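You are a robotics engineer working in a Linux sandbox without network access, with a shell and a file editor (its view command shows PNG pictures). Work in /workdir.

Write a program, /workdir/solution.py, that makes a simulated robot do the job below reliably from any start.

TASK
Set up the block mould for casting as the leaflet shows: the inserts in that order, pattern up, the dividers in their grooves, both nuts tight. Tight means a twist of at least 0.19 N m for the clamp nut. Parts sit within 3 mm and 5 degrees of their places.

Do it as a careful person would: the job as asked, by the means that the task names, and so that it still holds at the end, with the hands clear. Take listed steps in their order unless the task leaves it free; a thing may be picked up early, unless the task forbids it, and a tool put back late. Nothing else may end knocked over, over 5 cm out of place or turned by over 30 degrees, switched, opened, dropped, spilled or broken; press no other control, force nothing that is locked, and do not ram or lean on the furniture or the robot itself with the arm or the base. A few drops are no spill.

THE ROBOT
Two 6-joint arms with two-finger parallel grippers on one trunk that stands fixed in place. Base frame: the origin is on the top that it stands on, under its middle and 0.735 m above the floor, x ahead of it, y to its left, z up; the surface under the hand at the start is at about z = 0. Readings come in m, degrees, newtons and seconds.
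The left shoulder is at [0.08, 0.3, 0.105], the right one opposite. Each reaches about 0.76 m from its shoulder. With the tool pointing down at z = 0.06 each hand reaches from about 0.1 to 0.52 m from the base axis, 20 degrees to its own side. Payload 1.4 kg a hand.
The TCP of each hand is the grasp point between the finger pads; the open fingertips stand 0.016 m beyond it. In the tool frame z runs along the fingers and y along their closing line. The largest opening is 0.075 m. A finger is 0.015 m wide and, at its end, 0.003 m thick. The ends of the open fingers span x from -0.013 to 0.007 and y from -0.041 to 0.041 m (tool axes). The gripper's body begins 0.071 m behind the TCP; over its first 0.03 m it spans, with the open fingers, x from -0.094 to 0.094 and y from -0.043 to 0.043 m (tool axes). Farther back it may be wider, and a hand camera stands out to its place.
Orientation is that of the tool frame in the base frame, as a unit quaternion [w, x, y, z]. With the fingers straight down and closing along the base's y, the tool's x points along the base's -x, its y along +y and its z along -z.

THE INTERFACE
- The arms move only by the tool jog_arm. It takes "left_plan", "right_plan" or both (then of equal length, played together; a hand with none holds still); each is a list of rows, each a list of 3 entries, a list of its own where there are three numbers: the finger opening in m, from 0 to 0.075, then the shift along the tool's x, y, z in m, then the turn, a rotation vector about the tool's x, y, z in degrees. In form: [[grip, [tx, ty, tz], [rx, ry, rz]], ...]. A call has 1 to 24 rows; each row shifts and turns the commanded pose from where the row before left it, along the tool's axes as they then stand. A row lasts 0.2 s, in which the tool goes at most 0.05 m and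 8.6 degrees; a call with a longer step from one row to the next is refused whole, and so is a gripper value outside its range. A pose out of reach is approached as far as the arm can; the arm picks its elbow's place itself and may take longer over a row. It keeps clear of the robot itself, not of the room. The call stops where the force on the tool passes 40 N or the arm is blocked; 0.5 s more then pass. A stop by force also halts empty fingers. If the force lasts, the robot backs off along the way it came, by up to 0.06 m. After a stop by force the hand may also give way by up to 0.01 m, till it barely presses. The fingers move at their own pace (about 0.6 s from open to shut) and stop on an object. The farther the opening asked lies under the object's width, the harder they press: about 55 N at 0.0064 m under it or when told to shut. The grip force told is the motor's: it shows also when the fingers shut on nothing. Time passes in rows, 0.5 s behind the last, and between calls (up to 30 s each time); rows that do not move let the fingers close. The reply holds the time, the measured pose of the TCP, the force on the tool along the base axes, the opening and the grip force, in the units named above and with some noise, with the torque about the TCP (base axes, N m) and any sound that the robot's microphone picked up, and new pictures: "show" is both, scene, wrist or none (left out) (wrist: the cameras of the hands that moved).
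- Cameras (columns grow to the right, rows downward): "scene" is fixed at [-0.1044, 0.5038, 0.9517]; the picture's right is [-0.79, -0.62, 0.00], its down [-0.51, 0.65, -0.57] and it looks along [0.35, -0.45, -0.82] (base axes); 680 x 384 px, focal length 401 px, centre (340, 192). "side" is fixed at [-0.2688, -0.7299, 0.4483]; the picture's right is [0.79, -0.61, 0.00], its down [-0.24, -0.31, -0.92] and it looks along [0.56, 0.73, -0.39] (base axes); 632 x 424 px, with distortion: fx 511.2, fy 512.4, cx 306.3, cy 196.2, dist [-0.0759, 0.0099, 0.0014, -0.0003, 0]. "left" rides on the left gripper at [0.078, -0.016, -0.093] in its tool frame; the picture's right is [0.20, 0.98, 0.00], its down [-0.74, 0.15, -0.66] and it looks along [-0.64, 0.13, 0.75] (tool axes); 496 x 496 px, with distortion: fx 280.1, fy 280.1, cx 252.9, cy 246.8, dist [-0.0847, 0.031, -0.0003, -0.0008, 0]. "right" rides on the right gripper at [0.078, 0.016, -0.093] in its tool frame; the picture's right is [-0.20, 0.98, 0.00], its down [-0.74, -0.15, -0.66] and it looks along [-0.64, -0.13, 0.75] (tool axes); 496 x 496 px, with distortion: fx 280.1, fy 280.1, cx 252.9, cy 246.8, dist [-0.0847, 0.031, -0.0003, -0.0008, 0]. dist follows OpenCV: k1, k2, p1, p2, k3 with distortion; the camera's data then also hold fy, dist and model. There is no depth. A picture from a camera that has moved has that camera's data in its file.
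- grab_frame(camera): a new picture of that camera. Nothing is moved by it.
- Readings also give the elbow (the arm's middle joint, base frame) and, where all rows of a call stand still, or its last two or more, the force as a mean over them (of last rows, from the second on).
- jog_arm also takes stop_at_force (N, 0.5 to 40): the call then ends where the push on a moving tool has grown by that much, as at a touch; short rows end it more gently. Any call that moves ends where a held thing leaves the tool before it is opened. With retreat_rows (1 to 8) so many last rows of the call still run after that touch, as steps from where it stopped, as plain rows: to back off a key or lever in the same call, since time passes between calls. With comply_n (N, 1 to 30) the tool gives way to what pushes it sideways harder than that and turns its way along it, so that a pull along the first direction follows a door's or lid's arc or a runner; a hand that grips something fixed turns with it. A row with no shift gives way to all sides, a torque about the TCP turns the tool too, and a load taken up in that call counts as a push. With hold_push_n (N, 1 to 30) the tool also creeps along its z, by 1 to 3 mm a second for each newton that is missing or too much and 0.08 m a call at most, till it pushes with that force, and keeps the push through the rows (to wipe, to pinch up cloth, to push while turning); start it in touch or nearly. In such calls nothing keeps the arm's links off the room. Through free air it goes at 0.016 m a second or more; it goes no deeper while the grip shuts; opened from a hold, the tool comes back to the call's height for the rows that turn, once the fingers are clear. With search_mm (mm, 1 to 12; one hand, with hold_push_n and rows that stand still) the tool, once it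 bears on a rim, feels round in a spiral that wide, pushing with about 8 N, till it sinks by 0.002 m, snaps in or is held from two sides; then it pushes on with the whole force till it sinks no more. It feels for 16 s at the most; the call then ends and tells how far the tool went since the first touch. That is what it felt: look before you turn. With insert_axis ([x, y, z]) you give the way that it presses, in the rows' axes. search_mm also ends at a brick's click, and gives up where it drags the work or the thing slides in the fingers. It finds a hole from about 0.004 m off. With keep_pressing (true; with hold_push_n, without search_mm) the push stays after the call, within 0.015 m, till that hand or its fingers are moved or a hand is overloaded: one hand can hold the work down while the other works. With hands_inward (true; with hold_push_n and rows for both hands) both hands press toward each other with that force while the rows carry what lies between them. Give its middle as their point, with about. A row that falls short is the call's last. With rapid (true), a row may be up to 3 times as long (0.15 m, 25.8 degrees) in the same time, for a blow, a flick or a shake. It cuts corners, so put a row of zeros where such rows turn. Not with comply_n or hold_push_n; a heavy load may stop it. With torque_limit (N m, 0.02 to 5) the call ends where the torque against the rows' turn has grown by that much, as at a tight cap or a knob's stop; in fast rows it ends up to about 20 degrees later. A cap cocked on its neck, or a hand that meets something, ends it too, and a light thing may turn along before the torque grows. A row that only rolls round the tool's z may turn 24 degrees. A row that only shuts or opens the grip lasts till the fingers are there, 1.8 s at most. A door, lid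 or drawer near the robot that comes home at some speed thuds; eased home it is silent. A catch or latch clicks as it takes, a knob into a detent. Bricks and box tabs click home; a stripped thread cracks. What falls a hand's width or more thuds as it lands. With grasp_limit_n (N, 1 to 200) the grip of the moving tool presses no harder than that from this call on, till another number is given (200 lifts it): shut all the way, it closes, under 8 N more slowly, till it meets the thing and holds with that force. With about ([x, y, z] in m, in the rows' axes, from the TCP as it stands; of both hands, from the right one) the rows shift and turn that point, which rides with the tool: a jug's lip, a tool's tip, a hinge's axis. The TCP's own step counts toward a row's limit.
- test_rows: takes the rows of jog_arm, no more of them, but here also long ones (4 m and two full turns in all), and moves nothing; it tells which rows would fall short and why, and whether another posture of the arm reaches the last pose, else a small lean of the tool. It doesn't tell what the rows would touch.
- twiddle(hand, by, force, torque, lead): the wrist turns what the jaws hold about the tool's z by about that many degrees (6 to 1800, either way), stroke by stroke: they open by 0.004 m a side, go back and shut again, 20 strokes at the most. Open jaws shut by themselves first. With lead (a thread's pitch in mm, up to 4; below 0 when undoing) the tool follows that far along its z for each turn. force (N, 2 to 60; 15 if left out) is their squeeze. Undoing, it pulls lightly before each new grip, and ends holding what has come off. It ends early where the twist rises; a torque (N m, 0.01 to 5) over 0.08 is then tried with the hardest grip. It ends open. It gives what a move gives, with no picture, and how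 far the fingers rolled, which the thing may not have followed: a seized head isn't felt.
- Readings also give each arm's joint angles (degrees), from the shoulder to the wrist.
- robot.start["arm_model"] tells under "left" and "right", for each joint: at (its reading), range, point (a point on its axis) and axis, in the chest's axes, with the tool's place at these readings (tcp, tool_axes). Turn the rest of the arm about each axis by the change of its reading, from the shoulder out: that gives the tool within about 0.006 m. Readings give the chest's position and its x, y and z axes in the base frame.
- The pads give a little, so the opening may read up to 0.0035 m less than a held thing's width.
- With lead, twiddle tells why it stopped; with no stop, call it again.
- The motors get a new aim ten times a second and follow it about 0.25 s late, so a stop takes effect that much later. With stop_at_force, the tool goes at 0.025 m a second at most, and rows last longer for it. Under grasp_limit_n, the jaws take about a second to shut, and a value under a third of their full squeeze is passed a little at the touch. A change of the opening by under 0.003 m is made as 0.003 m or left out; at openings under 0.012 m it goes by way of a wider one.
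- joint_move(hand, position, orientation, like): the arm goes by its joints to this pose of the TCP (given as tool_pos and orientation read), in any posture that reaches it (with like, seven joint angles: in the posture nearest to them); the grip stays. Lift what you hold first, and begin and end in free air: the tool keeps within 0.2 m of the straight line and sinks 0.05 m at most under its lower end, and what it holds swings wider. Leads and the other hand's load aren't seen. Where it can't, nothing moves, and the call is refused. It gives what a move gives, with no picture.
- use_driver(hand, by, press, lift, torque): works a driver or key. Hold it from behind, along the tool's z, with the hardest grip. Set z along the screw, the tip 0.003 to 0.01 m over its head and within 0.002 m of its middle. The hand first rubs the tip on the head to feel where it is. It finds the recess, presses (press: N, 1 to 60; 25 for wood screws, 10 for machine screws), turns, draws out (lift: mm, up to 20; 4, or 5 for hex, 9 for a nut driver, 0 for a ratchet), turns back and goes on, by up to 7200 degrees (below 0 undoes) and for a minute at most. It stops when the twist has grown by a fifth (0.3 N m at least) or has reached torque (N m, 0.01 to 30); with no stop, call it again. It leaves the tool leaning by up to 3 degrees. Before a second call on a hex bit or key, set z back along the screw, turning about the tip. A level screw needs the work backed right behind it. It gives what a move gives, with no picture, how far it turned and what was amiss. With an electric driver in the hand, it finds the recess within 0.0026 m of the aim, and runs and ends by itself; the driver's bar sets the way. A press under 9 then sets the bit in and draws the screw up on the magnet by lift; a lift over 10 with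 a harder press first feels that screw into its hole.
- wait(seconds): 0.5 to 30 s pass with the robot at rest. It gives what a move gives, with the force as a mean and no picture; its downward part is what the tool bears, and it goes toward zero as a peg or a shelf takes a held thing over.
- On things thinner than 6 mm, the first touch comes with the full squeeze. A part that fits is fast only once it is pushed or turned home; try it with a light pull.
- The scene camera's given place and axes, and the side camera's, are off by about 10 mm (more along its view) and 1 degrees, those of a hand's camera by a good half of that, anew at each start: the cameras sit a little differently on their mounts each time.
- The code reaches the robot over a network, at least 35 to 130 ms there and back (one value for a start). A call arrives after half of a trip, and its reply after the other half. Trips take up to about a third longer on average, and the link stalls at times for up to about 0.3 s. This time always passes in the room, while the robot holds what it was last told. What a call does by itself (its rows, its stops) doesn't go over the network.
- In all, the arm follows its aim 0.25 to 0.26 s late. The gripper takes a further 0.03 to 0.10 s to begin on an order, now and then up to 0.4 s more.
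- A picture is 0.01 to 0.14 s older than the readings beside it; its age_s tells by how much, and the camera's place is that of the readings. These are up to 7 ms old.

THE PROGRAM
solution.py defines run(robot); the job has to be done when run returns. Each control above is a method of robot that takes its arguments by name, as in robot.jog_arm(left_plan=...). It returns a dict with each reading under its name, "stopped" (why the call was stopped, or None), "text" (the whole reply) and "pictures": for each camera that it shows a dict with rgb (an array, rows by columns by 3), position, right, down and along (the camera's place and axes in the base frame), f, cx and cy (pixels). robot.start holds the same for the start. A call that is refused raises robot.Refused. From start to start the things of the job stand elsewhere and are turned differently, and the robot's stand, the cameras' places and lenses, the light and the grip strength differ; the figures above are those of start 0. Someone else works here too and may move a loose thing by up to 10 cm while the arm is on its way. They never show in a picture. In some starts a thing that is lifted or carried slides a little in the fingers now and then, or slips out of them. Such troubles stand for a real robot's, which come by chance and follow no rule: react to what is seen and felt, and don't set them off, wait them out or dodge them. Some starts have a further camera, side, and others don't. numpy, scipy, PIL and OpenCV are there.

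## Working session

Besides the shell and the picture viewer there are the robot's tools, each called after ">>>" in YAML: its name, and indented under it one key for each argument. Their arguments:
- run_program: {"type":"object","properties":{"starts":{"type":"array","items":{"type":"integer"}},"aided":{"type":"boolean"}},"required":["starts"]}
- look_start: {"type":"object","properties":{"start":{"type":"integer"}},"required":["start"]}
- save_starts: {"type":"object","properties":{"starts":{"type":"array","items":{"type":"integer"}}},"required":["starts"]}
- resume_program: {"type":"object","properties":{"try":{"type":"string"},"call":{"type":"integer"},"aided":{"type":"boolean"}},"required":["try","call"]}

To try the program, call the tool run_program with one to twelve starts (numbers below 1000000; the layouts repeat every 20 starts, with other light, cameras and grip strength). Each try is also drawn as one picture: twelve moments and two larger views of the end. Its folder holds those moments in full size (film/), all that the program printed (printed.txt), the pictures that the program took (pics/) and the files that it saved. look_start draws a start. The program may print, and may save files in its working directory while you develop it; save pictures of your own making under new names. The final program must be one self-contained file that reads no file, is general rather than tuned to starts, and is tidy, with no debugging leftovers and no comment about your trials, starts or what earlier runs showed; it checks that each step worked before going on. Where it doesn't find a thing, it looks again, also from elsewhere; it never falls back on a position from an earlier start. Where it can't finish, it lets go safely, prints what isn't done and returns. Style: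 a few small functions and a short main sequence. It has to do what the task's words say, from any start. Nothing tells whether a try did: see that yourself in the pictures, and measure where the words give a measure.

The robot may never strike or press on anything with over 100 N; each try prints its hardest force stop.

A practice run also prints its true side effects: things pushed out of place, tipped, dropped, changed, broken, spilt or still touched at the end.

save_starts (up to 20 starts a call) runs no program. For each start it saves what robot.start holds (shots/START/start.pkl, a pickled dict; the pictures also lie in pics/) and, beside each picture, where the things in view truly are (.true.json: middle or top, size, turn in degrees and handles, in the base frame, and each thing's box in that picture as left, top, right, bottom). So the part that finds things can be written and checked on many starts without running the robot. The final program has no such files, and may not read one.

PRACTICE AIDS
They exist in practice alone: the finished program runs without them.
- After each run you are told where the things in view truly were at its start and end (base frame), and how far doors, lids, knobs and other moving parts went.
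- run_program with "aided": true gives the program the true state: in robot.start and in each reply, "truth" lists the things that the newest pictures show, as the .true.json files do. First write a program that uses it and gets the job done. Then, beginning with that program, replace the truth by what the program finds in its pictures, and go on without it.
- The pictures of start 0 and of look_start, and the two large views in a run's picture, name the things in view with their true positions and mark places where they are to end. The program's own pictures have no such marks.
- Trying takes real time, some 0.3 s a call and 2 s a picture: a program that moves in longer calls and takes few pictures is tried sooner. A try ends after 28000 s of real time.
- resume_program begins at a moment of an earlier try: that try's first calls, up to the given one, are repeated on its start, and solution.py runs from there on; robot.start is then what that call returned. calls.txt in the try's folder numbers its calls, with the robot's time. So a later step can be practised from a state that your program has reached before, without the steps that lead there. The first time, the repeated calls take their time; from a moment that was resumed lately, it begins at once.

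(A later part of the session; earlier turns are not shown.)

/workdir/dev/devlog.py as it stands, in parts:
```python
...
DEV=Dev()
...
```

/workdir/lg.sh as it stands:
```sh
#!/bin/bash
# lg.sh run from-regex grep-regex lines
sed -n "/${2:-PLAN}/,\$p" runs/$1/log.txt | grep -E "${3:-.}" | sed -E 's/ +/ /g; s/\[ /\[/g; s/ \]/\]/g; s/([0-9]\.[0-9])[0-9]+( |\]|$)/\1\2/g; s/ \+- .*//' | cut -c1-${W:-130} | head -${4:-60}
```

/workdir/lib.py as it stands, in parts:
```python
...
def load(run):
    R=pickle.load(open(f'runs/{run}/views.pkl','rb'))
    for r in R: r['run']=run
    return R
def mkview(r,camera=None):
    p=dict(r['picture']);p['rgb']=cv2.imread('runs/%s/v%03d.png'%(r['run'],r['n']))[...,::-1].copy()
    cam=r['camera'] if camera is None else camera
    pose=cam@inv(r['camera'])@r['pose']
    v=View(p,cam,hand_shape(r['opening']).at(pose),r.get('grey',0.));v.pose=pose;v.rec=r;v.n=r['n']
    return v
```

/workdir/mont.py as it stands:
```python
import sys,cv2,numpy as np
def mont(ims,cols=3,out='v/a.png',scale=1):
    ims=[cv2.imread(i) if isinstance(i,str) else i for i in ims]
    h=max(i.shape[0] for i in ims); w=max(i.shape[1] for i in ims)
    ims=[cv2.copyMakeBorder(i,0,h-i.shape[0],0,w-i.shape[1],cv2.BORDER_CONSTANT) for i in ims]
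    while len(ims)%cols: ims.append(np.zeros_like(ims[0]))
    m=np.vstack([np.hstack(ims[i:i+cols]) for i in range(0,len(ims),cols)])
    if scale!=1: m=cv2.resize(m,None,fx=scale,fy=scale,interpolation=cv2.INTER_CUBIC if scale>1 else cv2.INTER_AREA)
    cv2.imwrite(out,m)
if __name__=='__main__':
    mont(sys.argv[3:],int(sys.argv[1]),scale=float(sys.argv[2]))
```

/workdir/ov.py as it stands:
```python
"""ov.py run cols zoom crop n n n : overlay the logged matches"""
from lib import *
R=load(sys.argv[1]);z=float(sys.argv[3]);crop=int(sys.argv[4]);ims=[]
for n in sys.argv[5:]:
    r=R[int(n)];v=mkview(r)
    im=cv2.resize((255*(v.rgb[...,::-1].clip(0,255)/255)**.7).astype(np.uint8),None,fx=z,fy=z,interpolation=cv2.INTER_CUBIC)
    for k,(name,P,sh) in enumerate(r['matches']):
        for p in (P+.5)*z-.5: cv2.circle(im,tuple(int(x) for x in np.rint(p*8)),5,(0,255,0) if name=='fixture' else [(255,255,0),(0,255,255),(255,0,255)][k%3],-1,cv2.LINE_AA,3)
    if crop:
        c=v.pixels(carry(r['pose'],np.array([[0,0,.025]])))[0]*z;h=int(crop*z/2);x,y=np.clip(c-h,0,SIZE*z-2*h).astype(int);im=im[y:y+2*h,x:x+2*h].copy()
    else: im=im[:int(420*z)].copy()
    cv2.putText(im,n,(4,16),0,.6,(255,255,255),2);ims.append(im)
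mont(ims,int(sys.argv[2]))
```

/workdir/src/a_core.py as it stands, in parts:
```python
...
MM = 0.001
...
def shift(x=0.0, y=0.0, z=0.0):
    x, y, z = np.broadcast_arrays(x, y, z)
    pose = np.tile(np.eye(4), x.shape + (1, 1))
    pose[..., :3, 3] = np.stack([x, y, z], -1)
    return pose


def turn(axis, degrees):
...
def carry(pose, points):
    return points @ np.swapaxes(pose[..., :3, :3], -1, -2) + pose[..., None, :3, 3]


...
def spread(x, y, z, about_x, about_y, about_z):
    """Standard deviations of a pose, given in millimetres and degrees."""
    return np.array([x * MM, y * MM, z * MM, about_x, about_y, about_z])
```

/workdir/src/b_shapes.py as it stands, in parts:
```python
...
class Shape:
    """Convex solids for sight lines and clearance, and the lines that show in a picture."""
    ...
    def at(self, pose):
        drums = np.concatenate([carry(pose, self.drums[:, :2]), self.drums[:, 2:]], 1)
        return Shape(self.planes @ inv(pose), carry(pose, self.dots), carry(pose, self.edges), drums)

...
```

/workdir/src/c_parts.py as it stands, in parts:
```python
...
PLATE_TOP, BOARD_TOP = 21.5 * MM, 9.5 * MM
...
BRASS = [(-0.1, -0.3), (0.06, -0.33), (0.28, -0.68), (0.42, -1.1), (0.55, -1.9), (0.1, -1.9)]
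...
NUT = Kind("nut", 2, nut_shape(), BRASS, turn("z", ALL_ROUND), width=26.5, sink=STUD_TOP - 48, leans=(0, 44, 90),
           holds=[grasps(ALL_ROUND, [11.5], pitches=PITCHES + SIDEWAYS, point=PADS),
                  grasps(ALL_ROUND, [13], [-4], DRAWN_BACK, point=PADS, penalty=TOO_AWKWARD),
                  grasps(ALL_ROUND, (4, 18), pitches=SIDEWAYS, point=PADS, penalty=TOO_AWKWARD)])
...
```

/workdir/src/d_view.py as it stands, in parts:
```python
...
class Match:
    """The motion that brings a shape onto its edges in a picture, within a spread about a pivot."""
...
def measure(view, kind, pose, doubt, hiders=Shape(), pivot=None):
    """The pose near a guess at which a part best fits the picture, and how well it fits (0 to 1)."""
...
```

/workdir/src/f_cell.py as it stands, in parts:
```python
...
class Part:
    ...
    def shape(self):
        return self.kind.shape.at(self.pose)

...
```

View /workdir/v/a.png

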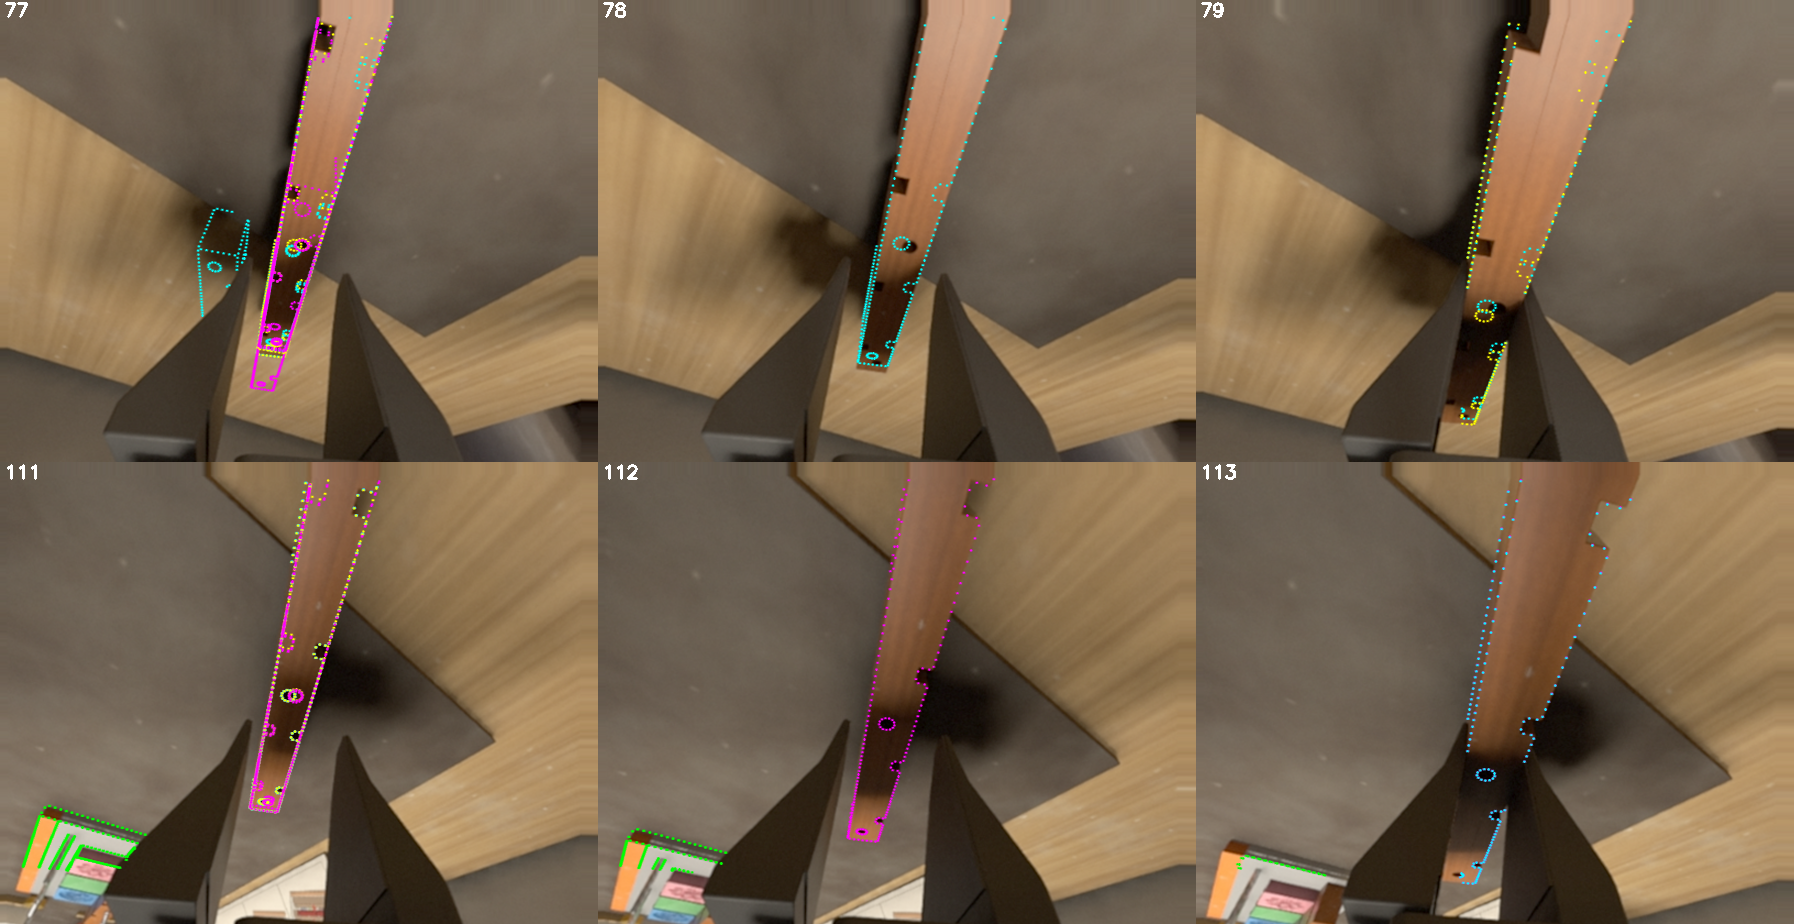

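```bash
cd /workdir; W=125 ./lg.sh 028_start37 "CHECKPOINT 2" "PLAN|inspect|pick|closed|held|off|RETRY|RESULT|TROUBLE|SOUND|jog" 44 | sed -n '4,44p'; echo; for s in 23 33 37 38 39; do echo == $s; grep -B9 "fingers met" runs/028_start$s/log.txt | grep -E "pick|settle|jog|OUT|TROUBLE" | sed -E 's/ +/ /g' | cut -c1-150 | head -16; done
```

```text
PLAN ring insert (True, 'left', array([-0. , -4.6 , 23.55, -119.84, 119.84, 14.7]), array([387.62, 34.66, 17.5 , -0. , -0. , 
 inspect v44 fit 0.8 [0.8] [-0.0 -1.3 -5.0 -0.3 -1.7 -2.2]
 pick v45 fit 0.7 tilt 18 TRUE [5.9 -8.6 -3.5] tilt 0 dyaw 0.6
 closed 46.7 18.7 [-0.9 -0. -0.1 -0. -0.4 0.]
 held fit 0.7 0.7 v46 0 [-4.1 -0.0 -1.5 -0.0 -2.1 0.0] TRUE [5.3 -9.4 -4.5] tilt 0 dyaw 0.7
 held fit 0.5 0.6 v47 1 [0.5 -0.2 0.1 -0.0 -1.2 -0.0] TRUE [0.8 1.7 1.] tilt 15 dyaw 0.7
 off [-3.0 -8.4 2.7 -5.9 4.1 0.2] 9.5
 held fit 0.5 0.5 v48 1 [-4.1 -0.0 -1. -0.0 -1.6 0.0] TRUE [-0. 6.5 -1.7] tilt 21 dyaw 1.3
 off [0.6 4.2 1.4 0.2 0.4 -0.3] 4.3
 held fit 0.4 0.5 v49 1 [0.6 -0.1 0.7 -0.0 0.8 -0.0] TRUE [0.5 2. 2.1] tilt 21 dyaw 0.8
 off [0.0 -4.9 -1.8 -2.4 -0.0 0.2] 4.9
 held fit 0.5 0.5 v50 1 [0.3 -0.1 0.9 0.0 -0.5 -0.0] TRUE [0.4 2.3 1.5] tilt 23 dyaw 0.7
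 off [-0.8 -1.9 -1.2 1.2 -0.5 0.3] 2.3
 held fit 0.6 0.4 v51 1 [0.1 -0.3 -0.0 -0.1 -9.0 -0.0] TRUE [-0.3 3.9 -0.3] tilt 20 dyaw 0.6
RETRY ring insert TRUE [0. 1. 7.] tilt 20 dyaw 1.0
 held fit 0.6 0.6 v52 1 [-3.8 -0.0 -1.4 -0.1 -1.3 0.0] TRUE [0.3 6. -0.9] tilt 10 dyaw 0.1
 held fit 0.7 0.6 v53 1 [-3.7 -0.0 -1.5 -0.1 -1.2 0.0] TRUE [0.2 6. -1.] tilt 10 dyaw 0.1
 off [-2.2 1.3 7.1 -10.6 4.0 0.0] 5.0
 held fit 0.5 0.5 v54 1 [-3.9 -0.0 -0.7 -0.0 -1.7 0.1] TRUE [0.1 6.6 -1.2] tilt 21 dyaw 1.2
 off [0.7 1.2 0.1 0.1 0.3 -0.1] 1.4
 held fit 0.6 0.6 v55 1 [-3.7 -0.0 -1.1 -0.1 -1.5 0.0] TRUE [0.3 6.2 -0.9] tilt 19 dyaw 1.2
RETRY ring insert TRUE [1. 3. 7.] tilt 19 dyaw 1.0
 held fit 0.6 0.5 v56 1 [-3.8 -0.1 -1.0 -0.1 -1.4 0.0] TRUE [0.5 6.3 -1.3] tilt 18 dyaw 1.1
 held fit 0.6 0.6 v57 1 [-3.8 -0.1 -0.9 -0.1 -1.4 0.0] TRUE [0.5 6.4 -1.3] tilt 18 dyaw 1.1
 off [-0.2 -0.3 2.3 -3.1 3.2 -0.2] 1.6
 held fit 0.6 0.6 v58 1 [-3.8 -0.1 -0.5 -0.1 -2.0 0.0] TRUE [-0.1 6.9 -0.3] tilt 19 dyaw 1.0
RETRY ring insert TRUE [1. 3. 7.] tilt 19 dyaw 1.0
 held fit 0.6 0.6 v59 1 [-4.0 -0.1 -0.4 -0.1 -1.9 0.0] TRUE [-0.1 7.3 -0.8] tilt 17 dyaw 0.7
 held fit 0.6 0.6 v60 1 [-4.0 -0.1 -0.3 -0.1 -1.9 0.0] TRUE [-0.1 7.4 -0.8] tilt 17 dyaw 0.7
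 off [-1.6 -0.1 5.9 -3.3 3.4 0.1] 3.3
 held fit 0.5 0.5 v61 1 [-4.1 -0.1 0.1 -0.1 -2.4 0.0] TRUE [0.2 7.4 -0.] tilt 20 dyaw 1.1
 off [0.8 2.0 -1.0 0.6 -0.1 -0.0] 2.3
 held fit 0.6 0.6 v62 1 [-3.9 -0.1 -0.2 -0.1 -1.9 0.0] TRUE [-0.1 6.9 -1.2] tilt 20 dyaw 1.1
 off [-0.4 1.4 -0.8 -0.0 0.1 -0.1] 1.6
 held fit 0.6 0.6 v63 1 [-3.4 -0.1 -0.7 -0.1 -2.0 0.0] TRUE [0.4 6.4 -1.] tilt 18 dyaw 0.6
RETRY ring insert TRUE [0. 3. 6.] tilt 18 dyaw 0.0
 held fit 0.6 0.6 v64 1 [-4.0 -0.2 -0.3 -0.0 -1.8 0.0] TRUE [0.7 7.2 -0.7] tilt 17 dyaw 0.9
 held fit 0.5 0.6 v65 1 [-4.1 -0.2 0.1 -0.1 -2.2 0.0] TRUE [-0.2 8.2 0.1] tilt 16 dyaw 0.7
 off [-1.7 -2.4 4.2 -3.4 3.3 0.2] 4.0
 held fit 0.6 0.6 v66 1 [-4.1 -0.2 0.3 -0.0 -2.3 0.0] TRUE [0.6 7.9 -0.4] tilt 20 dyaw 1.1
 off [1.2 1.6 1.2 0.1 0.3 -0.0] 2.0

== 23
 pick v111 fit 0.97 tilt 0 TRUE [-0.7 -8.1 2.9] tilt 0 dyaw 0.2
 settle 5.02 [ 2.43 -0.18 3.94 -0.08 -0.86 -0.1 ] lag [ 0.03 -0.23 -0.64 0.16 -0.08 0.01]
 settle 6.11 [ 2.39 0.78 5.18 0.01 -0.82 0.07] lag [-0.01 -0.06 -0.43 0.11 -0.08 -0.01]
TROUBLE the fingers met something TRUE [-0.7 -8.1 2.9] tilt 0 dyaw 0.2
== 33
 pick v64 fit 0.83 tilt 0 TRUE [1.7 0.3 0.8] tilt 0 dyaw -0.3
 settle 3.0 [ 2.21 -1.28 1.33 -0.41 0.02 0.14] lag [-0.13 -0.7 -0.22 0.38 0. -0.04]
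 settle 6.77 [ 1.88 -1.77 5.87 -0.72 -0.37 0.04] lag [-0.17 -0.6 0.09 0.32 0.03 -0.07]
TROUBLE the fingers met something TRUE [1.7 0.3 0.8] tilt 0 dyaw -0.3
 pick v391 fit 0.73 tilt 45 TRUE [-0.4 0.4 0.9] tilt 43
 settle 12.0 [ 1.81 3.25 10.93 1.56 -0.9 0.31] lag [ 0. 0.28 0.14 0.21 0.42 -0.07]
 settle 12.07 [ 2.31 3.36 10.83 1.67 -0.83 0.22] lag [ 0.02 0.52 0.34 0.45 0.88 -0.2 ]
TROUBLE the fingers met something TRUE [1.7 1.3 2.9] tilt 90
 pick v398 fit 0.82 tilt 88 TRUE [ 2.9 -20.8 2.4] tilt 90
 settle 10.9 [-0.52 1.99 10.2 1.17 -0.12 0.21] lag [-0.01 0.31 0.08 -0.08 0.4 -0.09]
 settle 10.37 [0.87 2.17 9.57 1.37 0.07 0.24] lag [ 0.03 0.35 0.54 -0.34 0.92 -0.16]
TROUBLE the fingers met something TRUE [ 2.9 -20.8 2.4] tilt 90
== 37
 pick v170 fit 0.91 tilt 2 TRUE [0.8 1.2 1.2] tilt 0 dyaw -0.1
 settle 7.92 [ 4.81 2.28 5.18 0.67 -0.94 0.04] lag [-0.11 -0.2 -0.87 0.03 -0.09 0.07]
 settle 5.47 [ 3.03 0.97 4.01 0.43 -0.7 0.08] lag [-0.07 -0.1 -0.65 0.02 0.02 0.12]
TROUBLE the fingers met something TRUE [0.8 1.2 1.2] tilt 0 dyaw -0.1
== 38
 pick v66 fit 0.92 tilt 0 TRUE [-1.4 -4.4 1.7] tilt 0 dyaw 0.1
 settle 9.29 [ 4.02 -2.33 7.3 -0.74 -1.24 0.06] lag [-0.06 -0.33 -0.47 -0.09 0.22 0.07]
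 settle 5.3 [ 2.08 -1.39 4.29 -0.18 -0.74 -0.01] lag [-0.01 -0.21 -0.3 -0.09 0.23 0.11]
TROUBLE the fingers met something TRUE [-1.4 -4.4 1.7] tilt 0 dyaw 0.1
== 39
 pick v83 fit 0.95 tilt 2 TRUE [0.5 0.7 0.5] tilt 0 dyaw -0.3
 settle 12.26 [-0.06 1.19 11.93 0.97 -0.51 -0.08] lag [ 0.07 0.51 0.34 -0.55 0.32 0. ]
 settle 12.17 [ 0.05 1.72 11.75 1.07 -0.56 -0.42] lag [ 0.1 1.06 0.6 -1. 0.66 -0.16]
TROUBLE the fingers met something TRUE [0.5 0.7 0.5] tilt 0 dyaw -0.3
 pick v87 fit 0.92 tilt 3 TRUE [-0.6 0.5 1.6] tilt 0 dyaw -0.2
 settle 19.11 [12.55 -0.25 12.22 1.65 -3.17 -0.96] lag [ 0.26 0.39 0.34 0.67 0.57 -0.15]
 settle 18.16 [11.72 0.14 11.9 1.65 -2.86 -0.86] lag [ 0.49 0.73 0.71 1.21 1.16 -0.28]
TROUBLE the fingers met something TRUE [-0.6 0.5 0.6] tilt 0 dyaw -0.2
 pick v91 fit 0.69 tilt 12 TRUE [-2.5 -0.9 1.8] tilt 0 dyaw -0.7
 settle 11.79 [-0.25 -0.63 11.6 0.39 -0.52 0.09] lag [ 0.05 0.54 0.38 -0.65 0.07 0.07]
 settle 11.46 [ 0.04 -0.12 11.27 0.47 -0.41 0.33] lag [ 0.11 1.01 0.81 -1.31 0.21 0.23]
TROUBLE the fingers met something TRUE [-1.5 0.1 1.8] tilt 0 dyaw -0.7
 pick v156 fit 0.93 tilt 1 TRUE [-5.1 -5. 2.9] tilt 0 dyaw 0.3
 settle 6.71 [ 3.91 -1.6 4.68 -0.65 -0.83 -0.04] lag [-0.09 -0.19 -0.25 -0.62 0.09 -0.02]
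 settle 5.05 [ 3.13 -1.21 3.33 -0.3 -0.74 0.14] lag [-0.08 -0.13 -0.02 -0.62 0.03 0.05]
TROUBLE the fingers met something TRUE [-5.1 -5. 2.9] tilt 0 dyaw 0.3
```

```bash
cd /workdir; W=125 ./lg.sh 028_start39 "CHECKPOINT 1 " "PLAN|inspect|pick|closed|RETRY|RESULT|TROUBLE|SOUND|jog|seen|CHECKP" 36;  grep -E "seen v4[0-4] ring|v4[345] ring" runs/028_start37/log.txt | sed -E 's/ +/ /g; s/\+-.*//' | cut -c1-120; python3 ov.py 028_start37 4 1.5 300 44 45 46 47; cp v/a.png v/b.png; python3 ov.py 028_start39 4 1.5 300 83 87 91 95; python3 -c "
import cv2,numpy as np
cv2.imwrite('v/a.png',np.vstack([cv2.imread('v/b.png'),cv2.imread('v/a.png')]))"
```

```text
CHECKPOINT 1 flower insert call 96 t 171.7
PLAN pyramid insert (True, 'left', array([-0. , -6.43, 23.46, -115.82, 115.82, 21.4]), array([393.57, -105.78, 17.5 , 0. , 0.
 inspect v36 fit 0.9 [0.9] [-4.2 0.7 0.1 -1.5 0.4 -0.2]
 pick v37 fit 0.9 tilt 0 TRUE [-1. -4.9 0.6] tilt 0 dyaw -0.0
 closed 47.0 17.8 [0.7 0. 0.0 0. 0.5 0.]
RETRY pyramid insert TRUE [1. 1. 3.] tilt 1 dyaw 0.0
RETRY pyramid insert TRUE [1. 1. 2.] tilt 1 dyaw 0.0
RETRY pyramid insert TRUE [1. 1. 2.] tilt 0 dyaw 0.0
RETRY pyramid insert TRUE [1. 1. 2.] tilt 1 dyaw 0.0
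RESULT pyramid insert v62 0.8 0.8 proud -0.8 [0.4 1.2 -1.0 0.2 -0.2 -0.0] TRUE [1. 0. 0.] tilt 0 dyaw 0.0
CHECKPOINT 2 pyramid insert call 162 t 281.8
PLAN ring insert (True, 'left', array([0. , 8.17, 23.12, 111.63, 111.63, -27.8]), array([394.73, -161.77, 17.5 , 0. , 0. , 1.
 inspect v63 fit 0.7 [0.6] [1.6 -2.6 0.6 -1.4 -1.3 -0.2]
 pick v64 fit 0.6 tilt 1 TRUE [0.5 -0.9 -1.2] tilt 0 dyaw 0.6
 closed 47.0 17.6 [-0.1 -0. -0.5 0. 0.0 0.]
RETRY ring insert TRUE [2. 2. 5.] tilt 1 dyaw 0.0
RETRY ring insert TRUE [1. 1. 4.] tilt 1 dyaw -1.0
TROUBLE a pose is out of reach TRUE [-0.5 1.7 -6.4] tilt 0 dyaw 0.3
 seen v81 ring insert 0.8 0.6 tilt 15 0 TRUE [-1.3 0.2 -0.9] tilt 0 dyaw -2.4
PLAN ring insert (False, 'right', array([0. , 10.86, 25.92, -119.84, -119.84, -14.7]), array([276.08, -228.23, 9.5 , 0. , 0. 
 inspect v82 fit 0.8 [0.8] [1.3 -0.7 -0.4 -3.2 -16.9 -1.8]
 pick v83 fit 0.9 tilt 2 TRUE [0.5 0.7 0.5] tilt 0 dyaw -0.3
TROUBLE the fingers met something TRUE [0.5 0.7 0.5] tilt 0 dyaw -0.3
 seen v85 ring insert 0.7 0.6 tilt 14 0 TRUE [-1.2 0.3 -1.1] tilt 0 dyaw -1.7
PLAN ring insert (False, 'right', array([7.84, 0. , 25.62, -0. , -148. , -0.]), array([274.84, -168.24, 9.5 , 0. , 0. , -88.8
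 inspect v86 fit 0.9 [0.6] [0.4 0.5 -3.9 12.2 -1.2 -1.6]
 pick v87 fit 0.9 tilt 3 TRUE [-0.6 0.5 1.6] tilt 0 dyaw -0.2
TROUBLE the fingers met something TRUE [-0.6 0.5 0.6] tilt 0 dyaw -0.2
 seen v89 ring insert 0.7 0.7 tilt 15 0 TRUE [-2.3 -1. -0.3] tilt 0 dyaw -1.9
PLAN ring insert (False, 'right', array([-0. , -8.17, 23.12, -111.63, 111.63, 27.8]), array([273.6 , -108.26, 9.5 , 0. , 0. ,
 inspect v90 fit 0.7 [0.7] [0.6 0.4 -1.7 0.5 -2.0 -1.6]
 pick v91 fit 0.6 tilt 12 TRUE [-2.5 -0.9 1.8] tilt 0 dyaw -0.7
TROUBLE the fingers met something TRUE [-1.5 0.1 1.8] tilt 0 dyaw -0.7
 seen v99 ring insert 0.7 0.7 tilt 1 0 TRUE [-0.3 0.6 2.1] tilt 0 dyaw 0.1
PLAN ring insert (True, 'right', array([0. , 2.69, 23.4 , 123.66, 123.66, -7.5]), array([394.73, -161.77, 17.5 , -0. , -0. , 
 inspect v100 fit 0.9 [0.9] [1.3 -0.7 1.1 -1.0 -0.4 0.2]
 v43 ring insert n129 0.77 [ 3.18 -3.07 0.53 -18.31 4.44 -0.41] 
 v43 ring insert n124 0.73 [-2.76 -2.75 -0.39 3.89 17.69 1.3 ] 
 v43 ring insert n124 0.73 [-3.07 1.85 -0.28 17.74 -3.85 1.65] 
 v43 ring insert n124 0.73 [ 1.81 2.58 -0.26 -3.88 -17.75 1.41] 
 seen v43 ring insert 0.84 0.70 tilt 19 0 TRUE [ 6.3 -11.4 -0. ] tilt 0 dyaw -1.5
 v44 ring insert n98 0.69 [-0.39 -1.27 -5.16 -0.24 -1.62 -2.16] 
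 v44 ring insert n99 0.69 [-0.36 -1.32 -5.1 -0.31 -1.73 -2.23] 
 v44 ring insert n122 0.72 [ 3.45 -0.35 -5.03 -5.5 1.35 0.49] 
 v44 ring insert n114 0.68 [ -2.81 -1.24 0.61 -10.7 -12.31 -1.04] 
 v44 ring insert n107 0.71 [ 0.32 1.98 -3.23 -12.27 -1.49 -0.04] 
 v44 ring insert n113 0.67 [ 2.89 1.27 1.24 10.7 12.32 -0.9 ] 
 v45 ring insert n92 0.63 [ 1.52 0.13 -0.03 1.24 -1.23 -0.95] 
```

View /workdir/v/a.png

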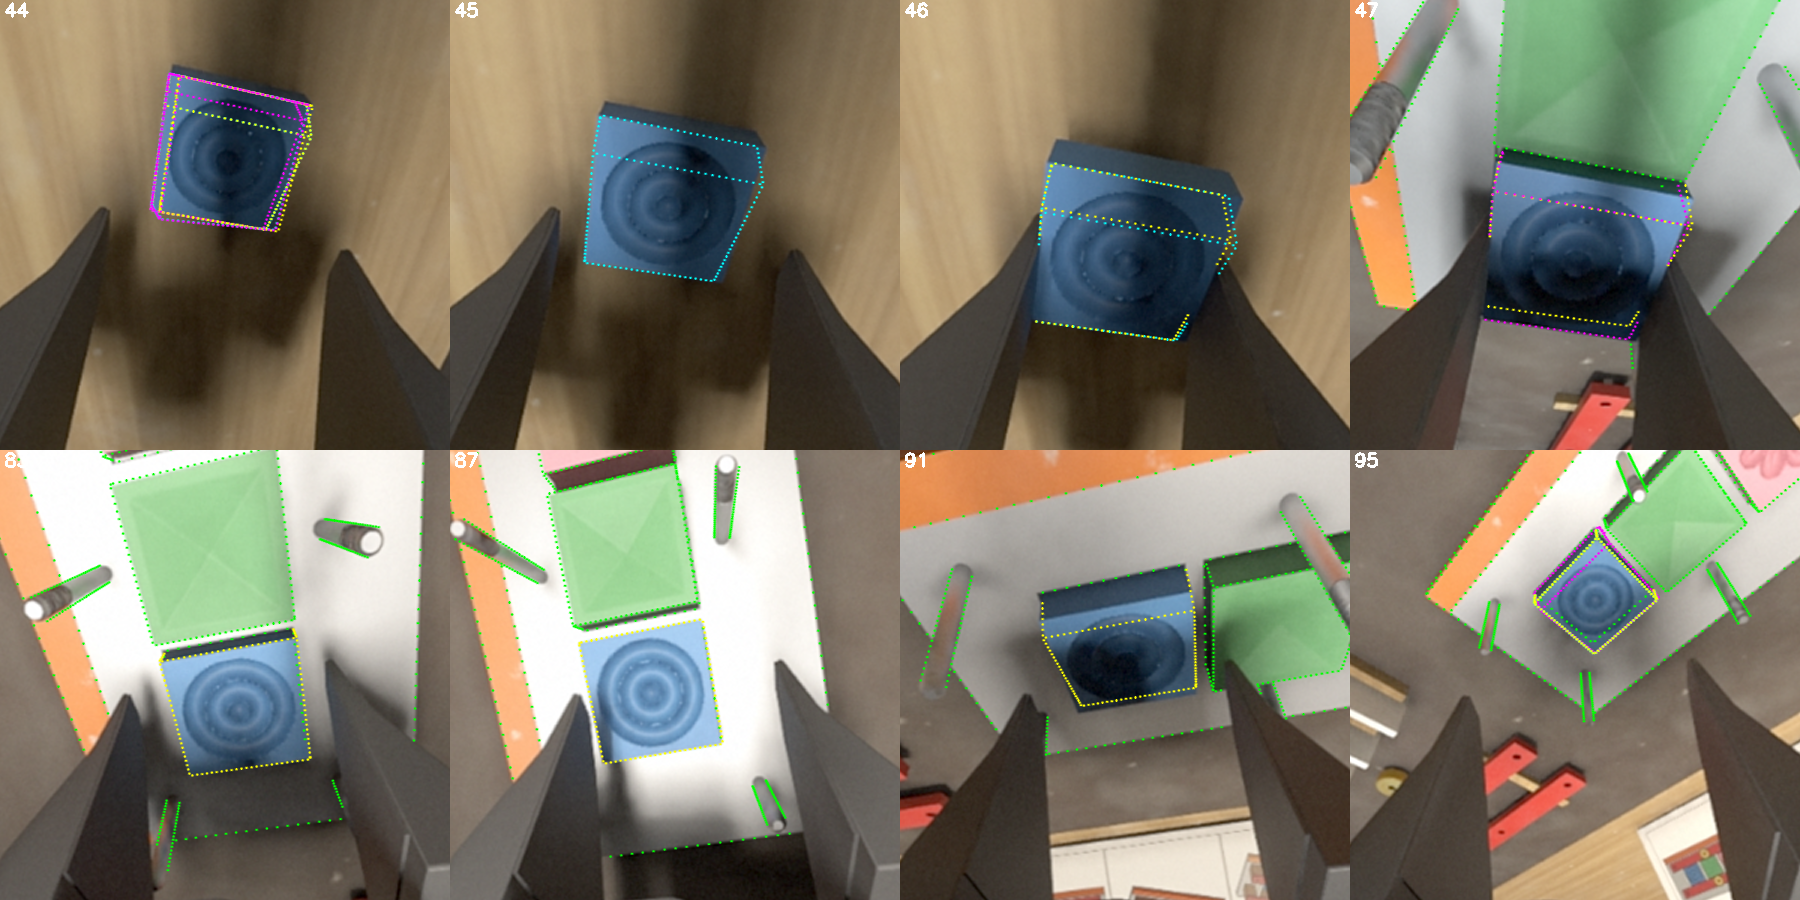

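```bash
cd /workdir; cat > nd.py <<'E'
from lib import *
import re
var=sys.argv[1];exec(open('hbv.py').read())
DEV.log=lambda *a:None;DEV.quiet=True
class C: pass
cases=[('028_start24',n) for n in (123,124,125,126,127,129,134,135,137)]+[('028_start33',n) for n in (118,119,121)]+[('028_start16',None)]
for run,n in cases:
    if n is None: break
    R=load(run);r=R[n];v=mkview(r)
    F=r['plate']@inv(shift(*r['base']['centre'][:2],PLATE_TOP)@turn('z',r['base']['yaw']+90))
    cs=carry(F,np.array([t['centre'] for t in r['truth'] if t['name']=='clamp nut']));c=cs[norm(cs-r['pose'][:3,3],axis=1).argmin()]
    tint=v.tint(BRASS)
    p0=shift(*c)@inv(NUT.middle)
    p,f=measure(v,NUT,p0,spread(3,3,2,2,2,1));c=(p@NUT.middle)[:3,3];ray=(c-v.eye)/norm(c-v.eye)
    out=[]
    for d in range(-15,16,5):
        q=shift(*ray*d*MM)@p
        m=Match(v,NUT.shape.at(q),q@NUT.middle,spread(.5,.5,.5,2,2,1),Shape(),tint)
        q2,f=measure(v,NUT,q,spread(.5,.5,.5,2,2,1))
        out.append('%.2f/%.2f'%(m.share,f))
    print(n,'%.0f'%(1e3*ray@(c-(p0@NUT.middle)[:3,3])),*out)
E
python3 nd.py base > o1.txt & python3 nd.py g1 > o2.txt; wait; cat o1.txt; echo; cat o2.txt
```

```text
123 -0 0.41/0.46 0.40/0.47 0.56/0.59 0.79/0.72 0.57/0.61 0.59/0.64 0.46/0.57
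124 1 0.56/0.49 0.42/0.44 0.54/0.52 0.70/0.61 0.60/0.58 0.63/0.60 0.50/0.53
125 2 0.40/0.26 0.51/0.30 0.65/0.36 0.82/0.41 0.72/0.39 0.68/0.39 0.56/0.36
126 2 0.43/0.16 0.45/0.17 0.59/0.21 0.75/0.24 0.61/0.22 0.69/0.24 0.55/0.22
127 1 0.41/0.15 0.42/0.16 0.58/0.20 0.67/0.22 0.60/0.21 0.63/0.22 0.57/0.21
129 1 0.43/0.20 0.46/0.21 0.55/0.23 0.72/0.27 0.59/0.25 0.63/0.26 0.59/0.26
134 3 0.40/0.55 0.48/0.61 0.64/0.72 0.87/0.84 0.76/0.78 0.47/0.61 0.26/0.44
135 3 0.27/0.39 0.48/0.52 0.65/0.62 0.82/0.70 0.65/0.62 0.43/0.50 0.29/0.41
137 0 0.37/0.45 0.35/0.46 0.54/0.59 0.89/0.77 0.68/0.68 0.57/0.63 0.42/0.55
118 3 0.25/0.46 0.25/0.47 0.52/0.69 0.84/0.87 0.91/0.88 0.53/0.66 0.52/0.64
119 4 0.35/0.53 0.32/0.53 0.38/0.59 0.80/0.85 0.85/0.85 0.36/0.54 0.44/0.58
121 0 0.42/0.55 0.46/0.59 0.54/0.65 0.86/0.84 0.68/0.75 0.45/0.58 0.53/0.63

123 0 0.45/0.49 0.43/0.49 0.59/0.61 0.76/0.71 0.53/0.59 0.48/0.58 0.37/0.50
124 1 0.35/0.40 0.41/0.44 0.57/0.54 0.75/0.63 0.61/0.58 0.58/0.57 0.55/0.56
125 2 0.53/0.30 0.55/0.31 0.63/0.35 0.77/0.40 0.69/0.39 0.64/0.38 0.57/0.37
126 1 0.46/0.17 0.43/0.17 0.57/0.20 0.70/0.23 0.59/0.21 0.70/0.24 0.56/0.22
127 -0 0.46/0.16 0.47/0.17 0.56/0.19 0.71/0.22 0.55/0.20 0.64/0.22 0.58/0.21
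129 -1 0.51/0.21 0.40/0.19 0.60/0.24 0.66/0.25 0.62/0.25 0.59/0.25 0.63/0.26
134 3 0.41/0.56 0.51/0.62 0.62/0.70 0.81/0.81 0.71/0.76 0.48/0.62 0.33/0.50
135 3 0.30/0.40 0.41/0.48 0.65/0.62 0.73/0.66 0.63/0.61 0.52/0.55 0.34/0.44
137 0 0.42/0.48 0.36/0.47 0.49/0.56 0.90/0.77 0.58/0.63 0.53/0.61 0.38/0.52
118 3 0.20/0.41 0.24/0.46 0.37/0.58 0.80/0.84 0.86/0.86 0.48/0.63 0.55/0.66
119 4 0.44/0.60 0.40/0.58 0.32/0.53 0.72/0.80 0.80/0.83 0.49/0.63 0.36/0.52
121 1 0.45/0.57 0.37/0.53 0.42/0.57 0.82/0.81 0.52/0.64 0.53/0.63 0.46/0.59
```

```bash
cd /workdir; W=125 ./lg.sh 028_start38 "CHECKPOINT 5" "PLAN|inspect|pick|closed|held|dipped|slid|sunk|down|RETRY|RESULT|TROUBLE|SOUND|jog" 200 | awk '/RETRY/&&!s{s=NR} {a[NR]=$0} END{for(i=(s>13?s-13:1);i<s+22;i++)print a[i]}'; grep -c "RETRY div" runs/028_*/log.txt | tr '\n' ' ' | sed 's/runs\/028_start//g; s/\/log.txt//g'; grep -c "RETRY clamp" runs/028_*/log.txt | tr '\n' ' ' | sed 's/runs\/028_start//g; s/\/log.txt//g';grep -c "RETRY nut" runs/028_*/log.txt | tr '\n' ' ' | sed 's/runs\/028_start//g; s/\/log.txt//g'; grep -c "RETRY.*insert" runs/028_*/log.txt | tr '\n' ' ' | sed 's/runs\/028_start//g; s/\/log.txt//g'
```

```text
 held fit 0.7 0.8 v79 0 [-7.1 -0.1 0.1 0.2 7.2 0.0] TRUE [-1.2 2.1 -1.7] tilt 1 dyaw 0.3
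 held fit 0.6 0.7 v80 1 [-6.6 -0. 0.4 0.1 6.9 -0.0] TRUE [1.1 0.4 -2.1] tilt 7 dyaw -0.3
 held fit 0.7 0.7 v81 1 [-7.7 0.1 0.0 0.0 8.6 -0.0] TRUE [1.3 -0.1 -2.1] tilt 17 dyaw -0.4
 held fit 0.7 0.7 v82 1 [-5.5 0.0 0.7 0.0 7.7 0.1] TRUE [2.1 0.5 -0.8] tilt 18 dyaw 0.1
 dipped [0.3 2.7 0.8 0.0 0.3 -0.2] [0.4, 1.8, 0.7]
 slid [0.7 0.9 -0.1 -0.0 0.3 0.0] [-0.9, -3.3, -1.2]
 held fit 0.8 0.8 v83 1 [-7.8 -0.0 0.3 0.0 10.6 -0.0] TRUE [1.1 1.1 -2.5] tilt 8 dyaw -0.0
 sunk TRUE [-1. 1. 26.5] tilt 8 dyaw 1.0
 down 0 [-2.6 -0.6 24.6 -0.0 1.1 -0.] [-2.1, -2.3, -0.8]
 down 0 [-2.5 -0.3 24.5 0.2 0.6 0.3] [-1.0, -1.1, 1.5]
 down 1 [-2.6 0.0 24.3 0.3 0.6 -0.1] [-0.2, -0.3, 2.0]
 down 2 [-2.6 0.0 24.1 0.3 0.1 0.5] [-3.4, 1.6, 8.1]
 down 3 [-3.5 2.0 23.1 0.1 -0.4 0.0] [-0.7, -0.7, 5.2]
RETRY divider TRUE [-1. 1. 21.5] tilt 11 dyaw 0.0
 held fit 0.8 0.8 v84 1 [-7.7 0.0 0.5 0.0 10.6 0.1] TRUE [0.1 -0.3 -2.2] tilt 10 dyaw 0.7
 held fit 0.7 0.7 v85 1 [-7.6 0.1 0.8 0.1 10.4 0.1] TRUE [-0.1 -0.3 -2.] tilt 10 dyaw 0.7
 held fit 0.7 0.8 v86 1 [-5.8 0.0 2.1 0.1 10.3 0.2] TRUE [0.5 0.1 0.2] tilt 20 dyaw 1.3
 dipped [1.6 1.8 1.7 0.2 -0. -0.2] [0.8, 1.2, -0.3]
 slid [0.3 2.0 -0.8 -0.1 0.0 0.0] [-0.3, -1.7, -0.9]
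 held fit 0.8 0.8 v87 1 [-7.2 -0.0 1.8 0.1 12.2 0.1] TRUE [1.2 0.1 -0.8] tilt 10 dyaw 0.5
 sunk TRUE [-1. -0. 24.5] tilt 10 dyaw 2.0
 down 0 [-2.7 0.4 23.7 0.5 0.9 0.1] [-2.8, -3.0, 1.2]
 down 1 [-2.7 0.4 23.6 0.5 0.7 0.7] [-2.4, -1.6, 0.9]
 down 2 [-3.0 0.9 23.3 0.1 0.8 -0.0] [-2.2, -3.7, 2.2]
 down 3 [-3. 1.3 23.6 0.5 0.1 1.0] [-0.8, 0.8, 6.7]
RETRY divider TRUE [-2. 1. 23.5] tilt 12 dyaw 1.0
 held fit 0.7 0.7 v88 1 [-6.3 0.0 2.0 0.3 11.9 0.3] TRUE [-0.2 0.9 0.5] tilt 12 dyaw 1.1
 held fit 0.7 0.7 v89 1 [-6.1 0.0 2.0 0.3 11.9 0.3] TRUE [-0.2 0.8 0.5] tilt 12 dyaw 1.1
 held fit 0.8 0.8 v90 1 [-5.7 0.0 2.4 0.2 10.8 0.2] TRUE [-0.1 0.2 0.9] tilt 21 dyaw 1.0
 held fit 0.6 0.6 v91 1 [-6.6 0.0 1.9 0.1 11.9 0.2] TRUE [-0.7 0.1 0.2] tilt 20 dyaw 0.9
 held fit 0.7 0.7 v92 1 [-5.8 0.0 2.0 0.2 11.6 0.3] TRUE [-0.3 0.2 1.1] tilt 21 dyaw 1.0
 dipped [-0.0 -1.6 -2.9 -0.3 0.2 -0.] [1.3, 1.3, 0.6]
 slid [1.4 0.4 0.9 -0.0 0.0 -0.0] [1.7, 1.3, 0.7]
 held fit 0.8 0.8 v93 1 [-6.3 0.0 1.9 0.1 10.6 0.1] TRUE [-0.2 0.2 -0.1] tilt 11 dyaw 0.2
 sunk TRUE [-3. 0. 28.5] tilt 11 dyaw -1.0
16:1 23:0 24:0 25:1 29:0 30:0 33:1 34:0 37:0 38:6 39:1 40:2 16:0 23:2 24:1 25:2 29:0 30:0 33:0 34:0 37:0 38:0 39:0 40:0 16:0 23:0 24:0 25:0 29:0 30:0 33:24 34:0 37:0 38:0 39:0 40:0 16:0 23:3 24:1 25:0 29:0 30:0 33:0 34:0 37:12 38:1 39:6 40:0 
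```

```bash
cd /workdir; grep -E "v(77|78|79|80) " runs/028_start38/log.txt | sed -E 's/ +/ /g; s/\+-.*//' | cut -c1-120; grep -B3 "held fit.*v79" runs/028_start38/log.txt | head -1; python3 ov.py 028_start38 3 2 300 78 79 80
```

```text
 v77 divider n101 0.82 [-1.24 -1.23 -0.06 -0.77 0.45 -0.03] 
 v77 divider n106 0.80 [-0.96 -1.27 -0.17 -0.88 0.28 -0.02] 
 inspect v77 fit 0.82 [] [-1.4 -1.5 -0.06 -0.77 0.45 -0.03]
 v78 divider n95 0.79 [ 0.09 -0.25 -0.51 -0.06 0.01 0.04] 
 pick v78 fit 0.79 tilt 1 TRUE [1.3 1.6 0.5] tilt 0 dyaw 0.0
 v79 divider n73 0.74 [-0.95 0.02 -0.03 0.45 -0.17 0.1 ] 
 v79 divider n80 0.82 [-5.8 -0.15 -1.1 0.27 7.1 0.07] 
 held fit 0.74 0.82 v79 0 [-7.14 -0.11 0.14 0.27 7.23 0.07] TRUE [-1.2 2.1 -1.7] tilt 1 dyaw 0.3
 v80 fixture n593 0.83 [-1.78 -0.51 -1.69 -0.17 -0.51 0.15] 
 v80 divider n66 0.69 [ 0.48 -0.02 0.35 0.12 -0.32 -0.01] 
 v80 divider n73 0.75 [ 0.1 -0.02 0.44 0.18 4.33 0.14] 
 held fit 0.69 0.75 v80 1 [-6.61 -0. 0.47 0.12 6.91 -0.01] TRUE [ 1.1 0.4 -2.1] tilt 7 dyaw -0.3
  closed 5.0 54.0 [-0.39  0.    1.44  0.    0.13  0.  ]
```

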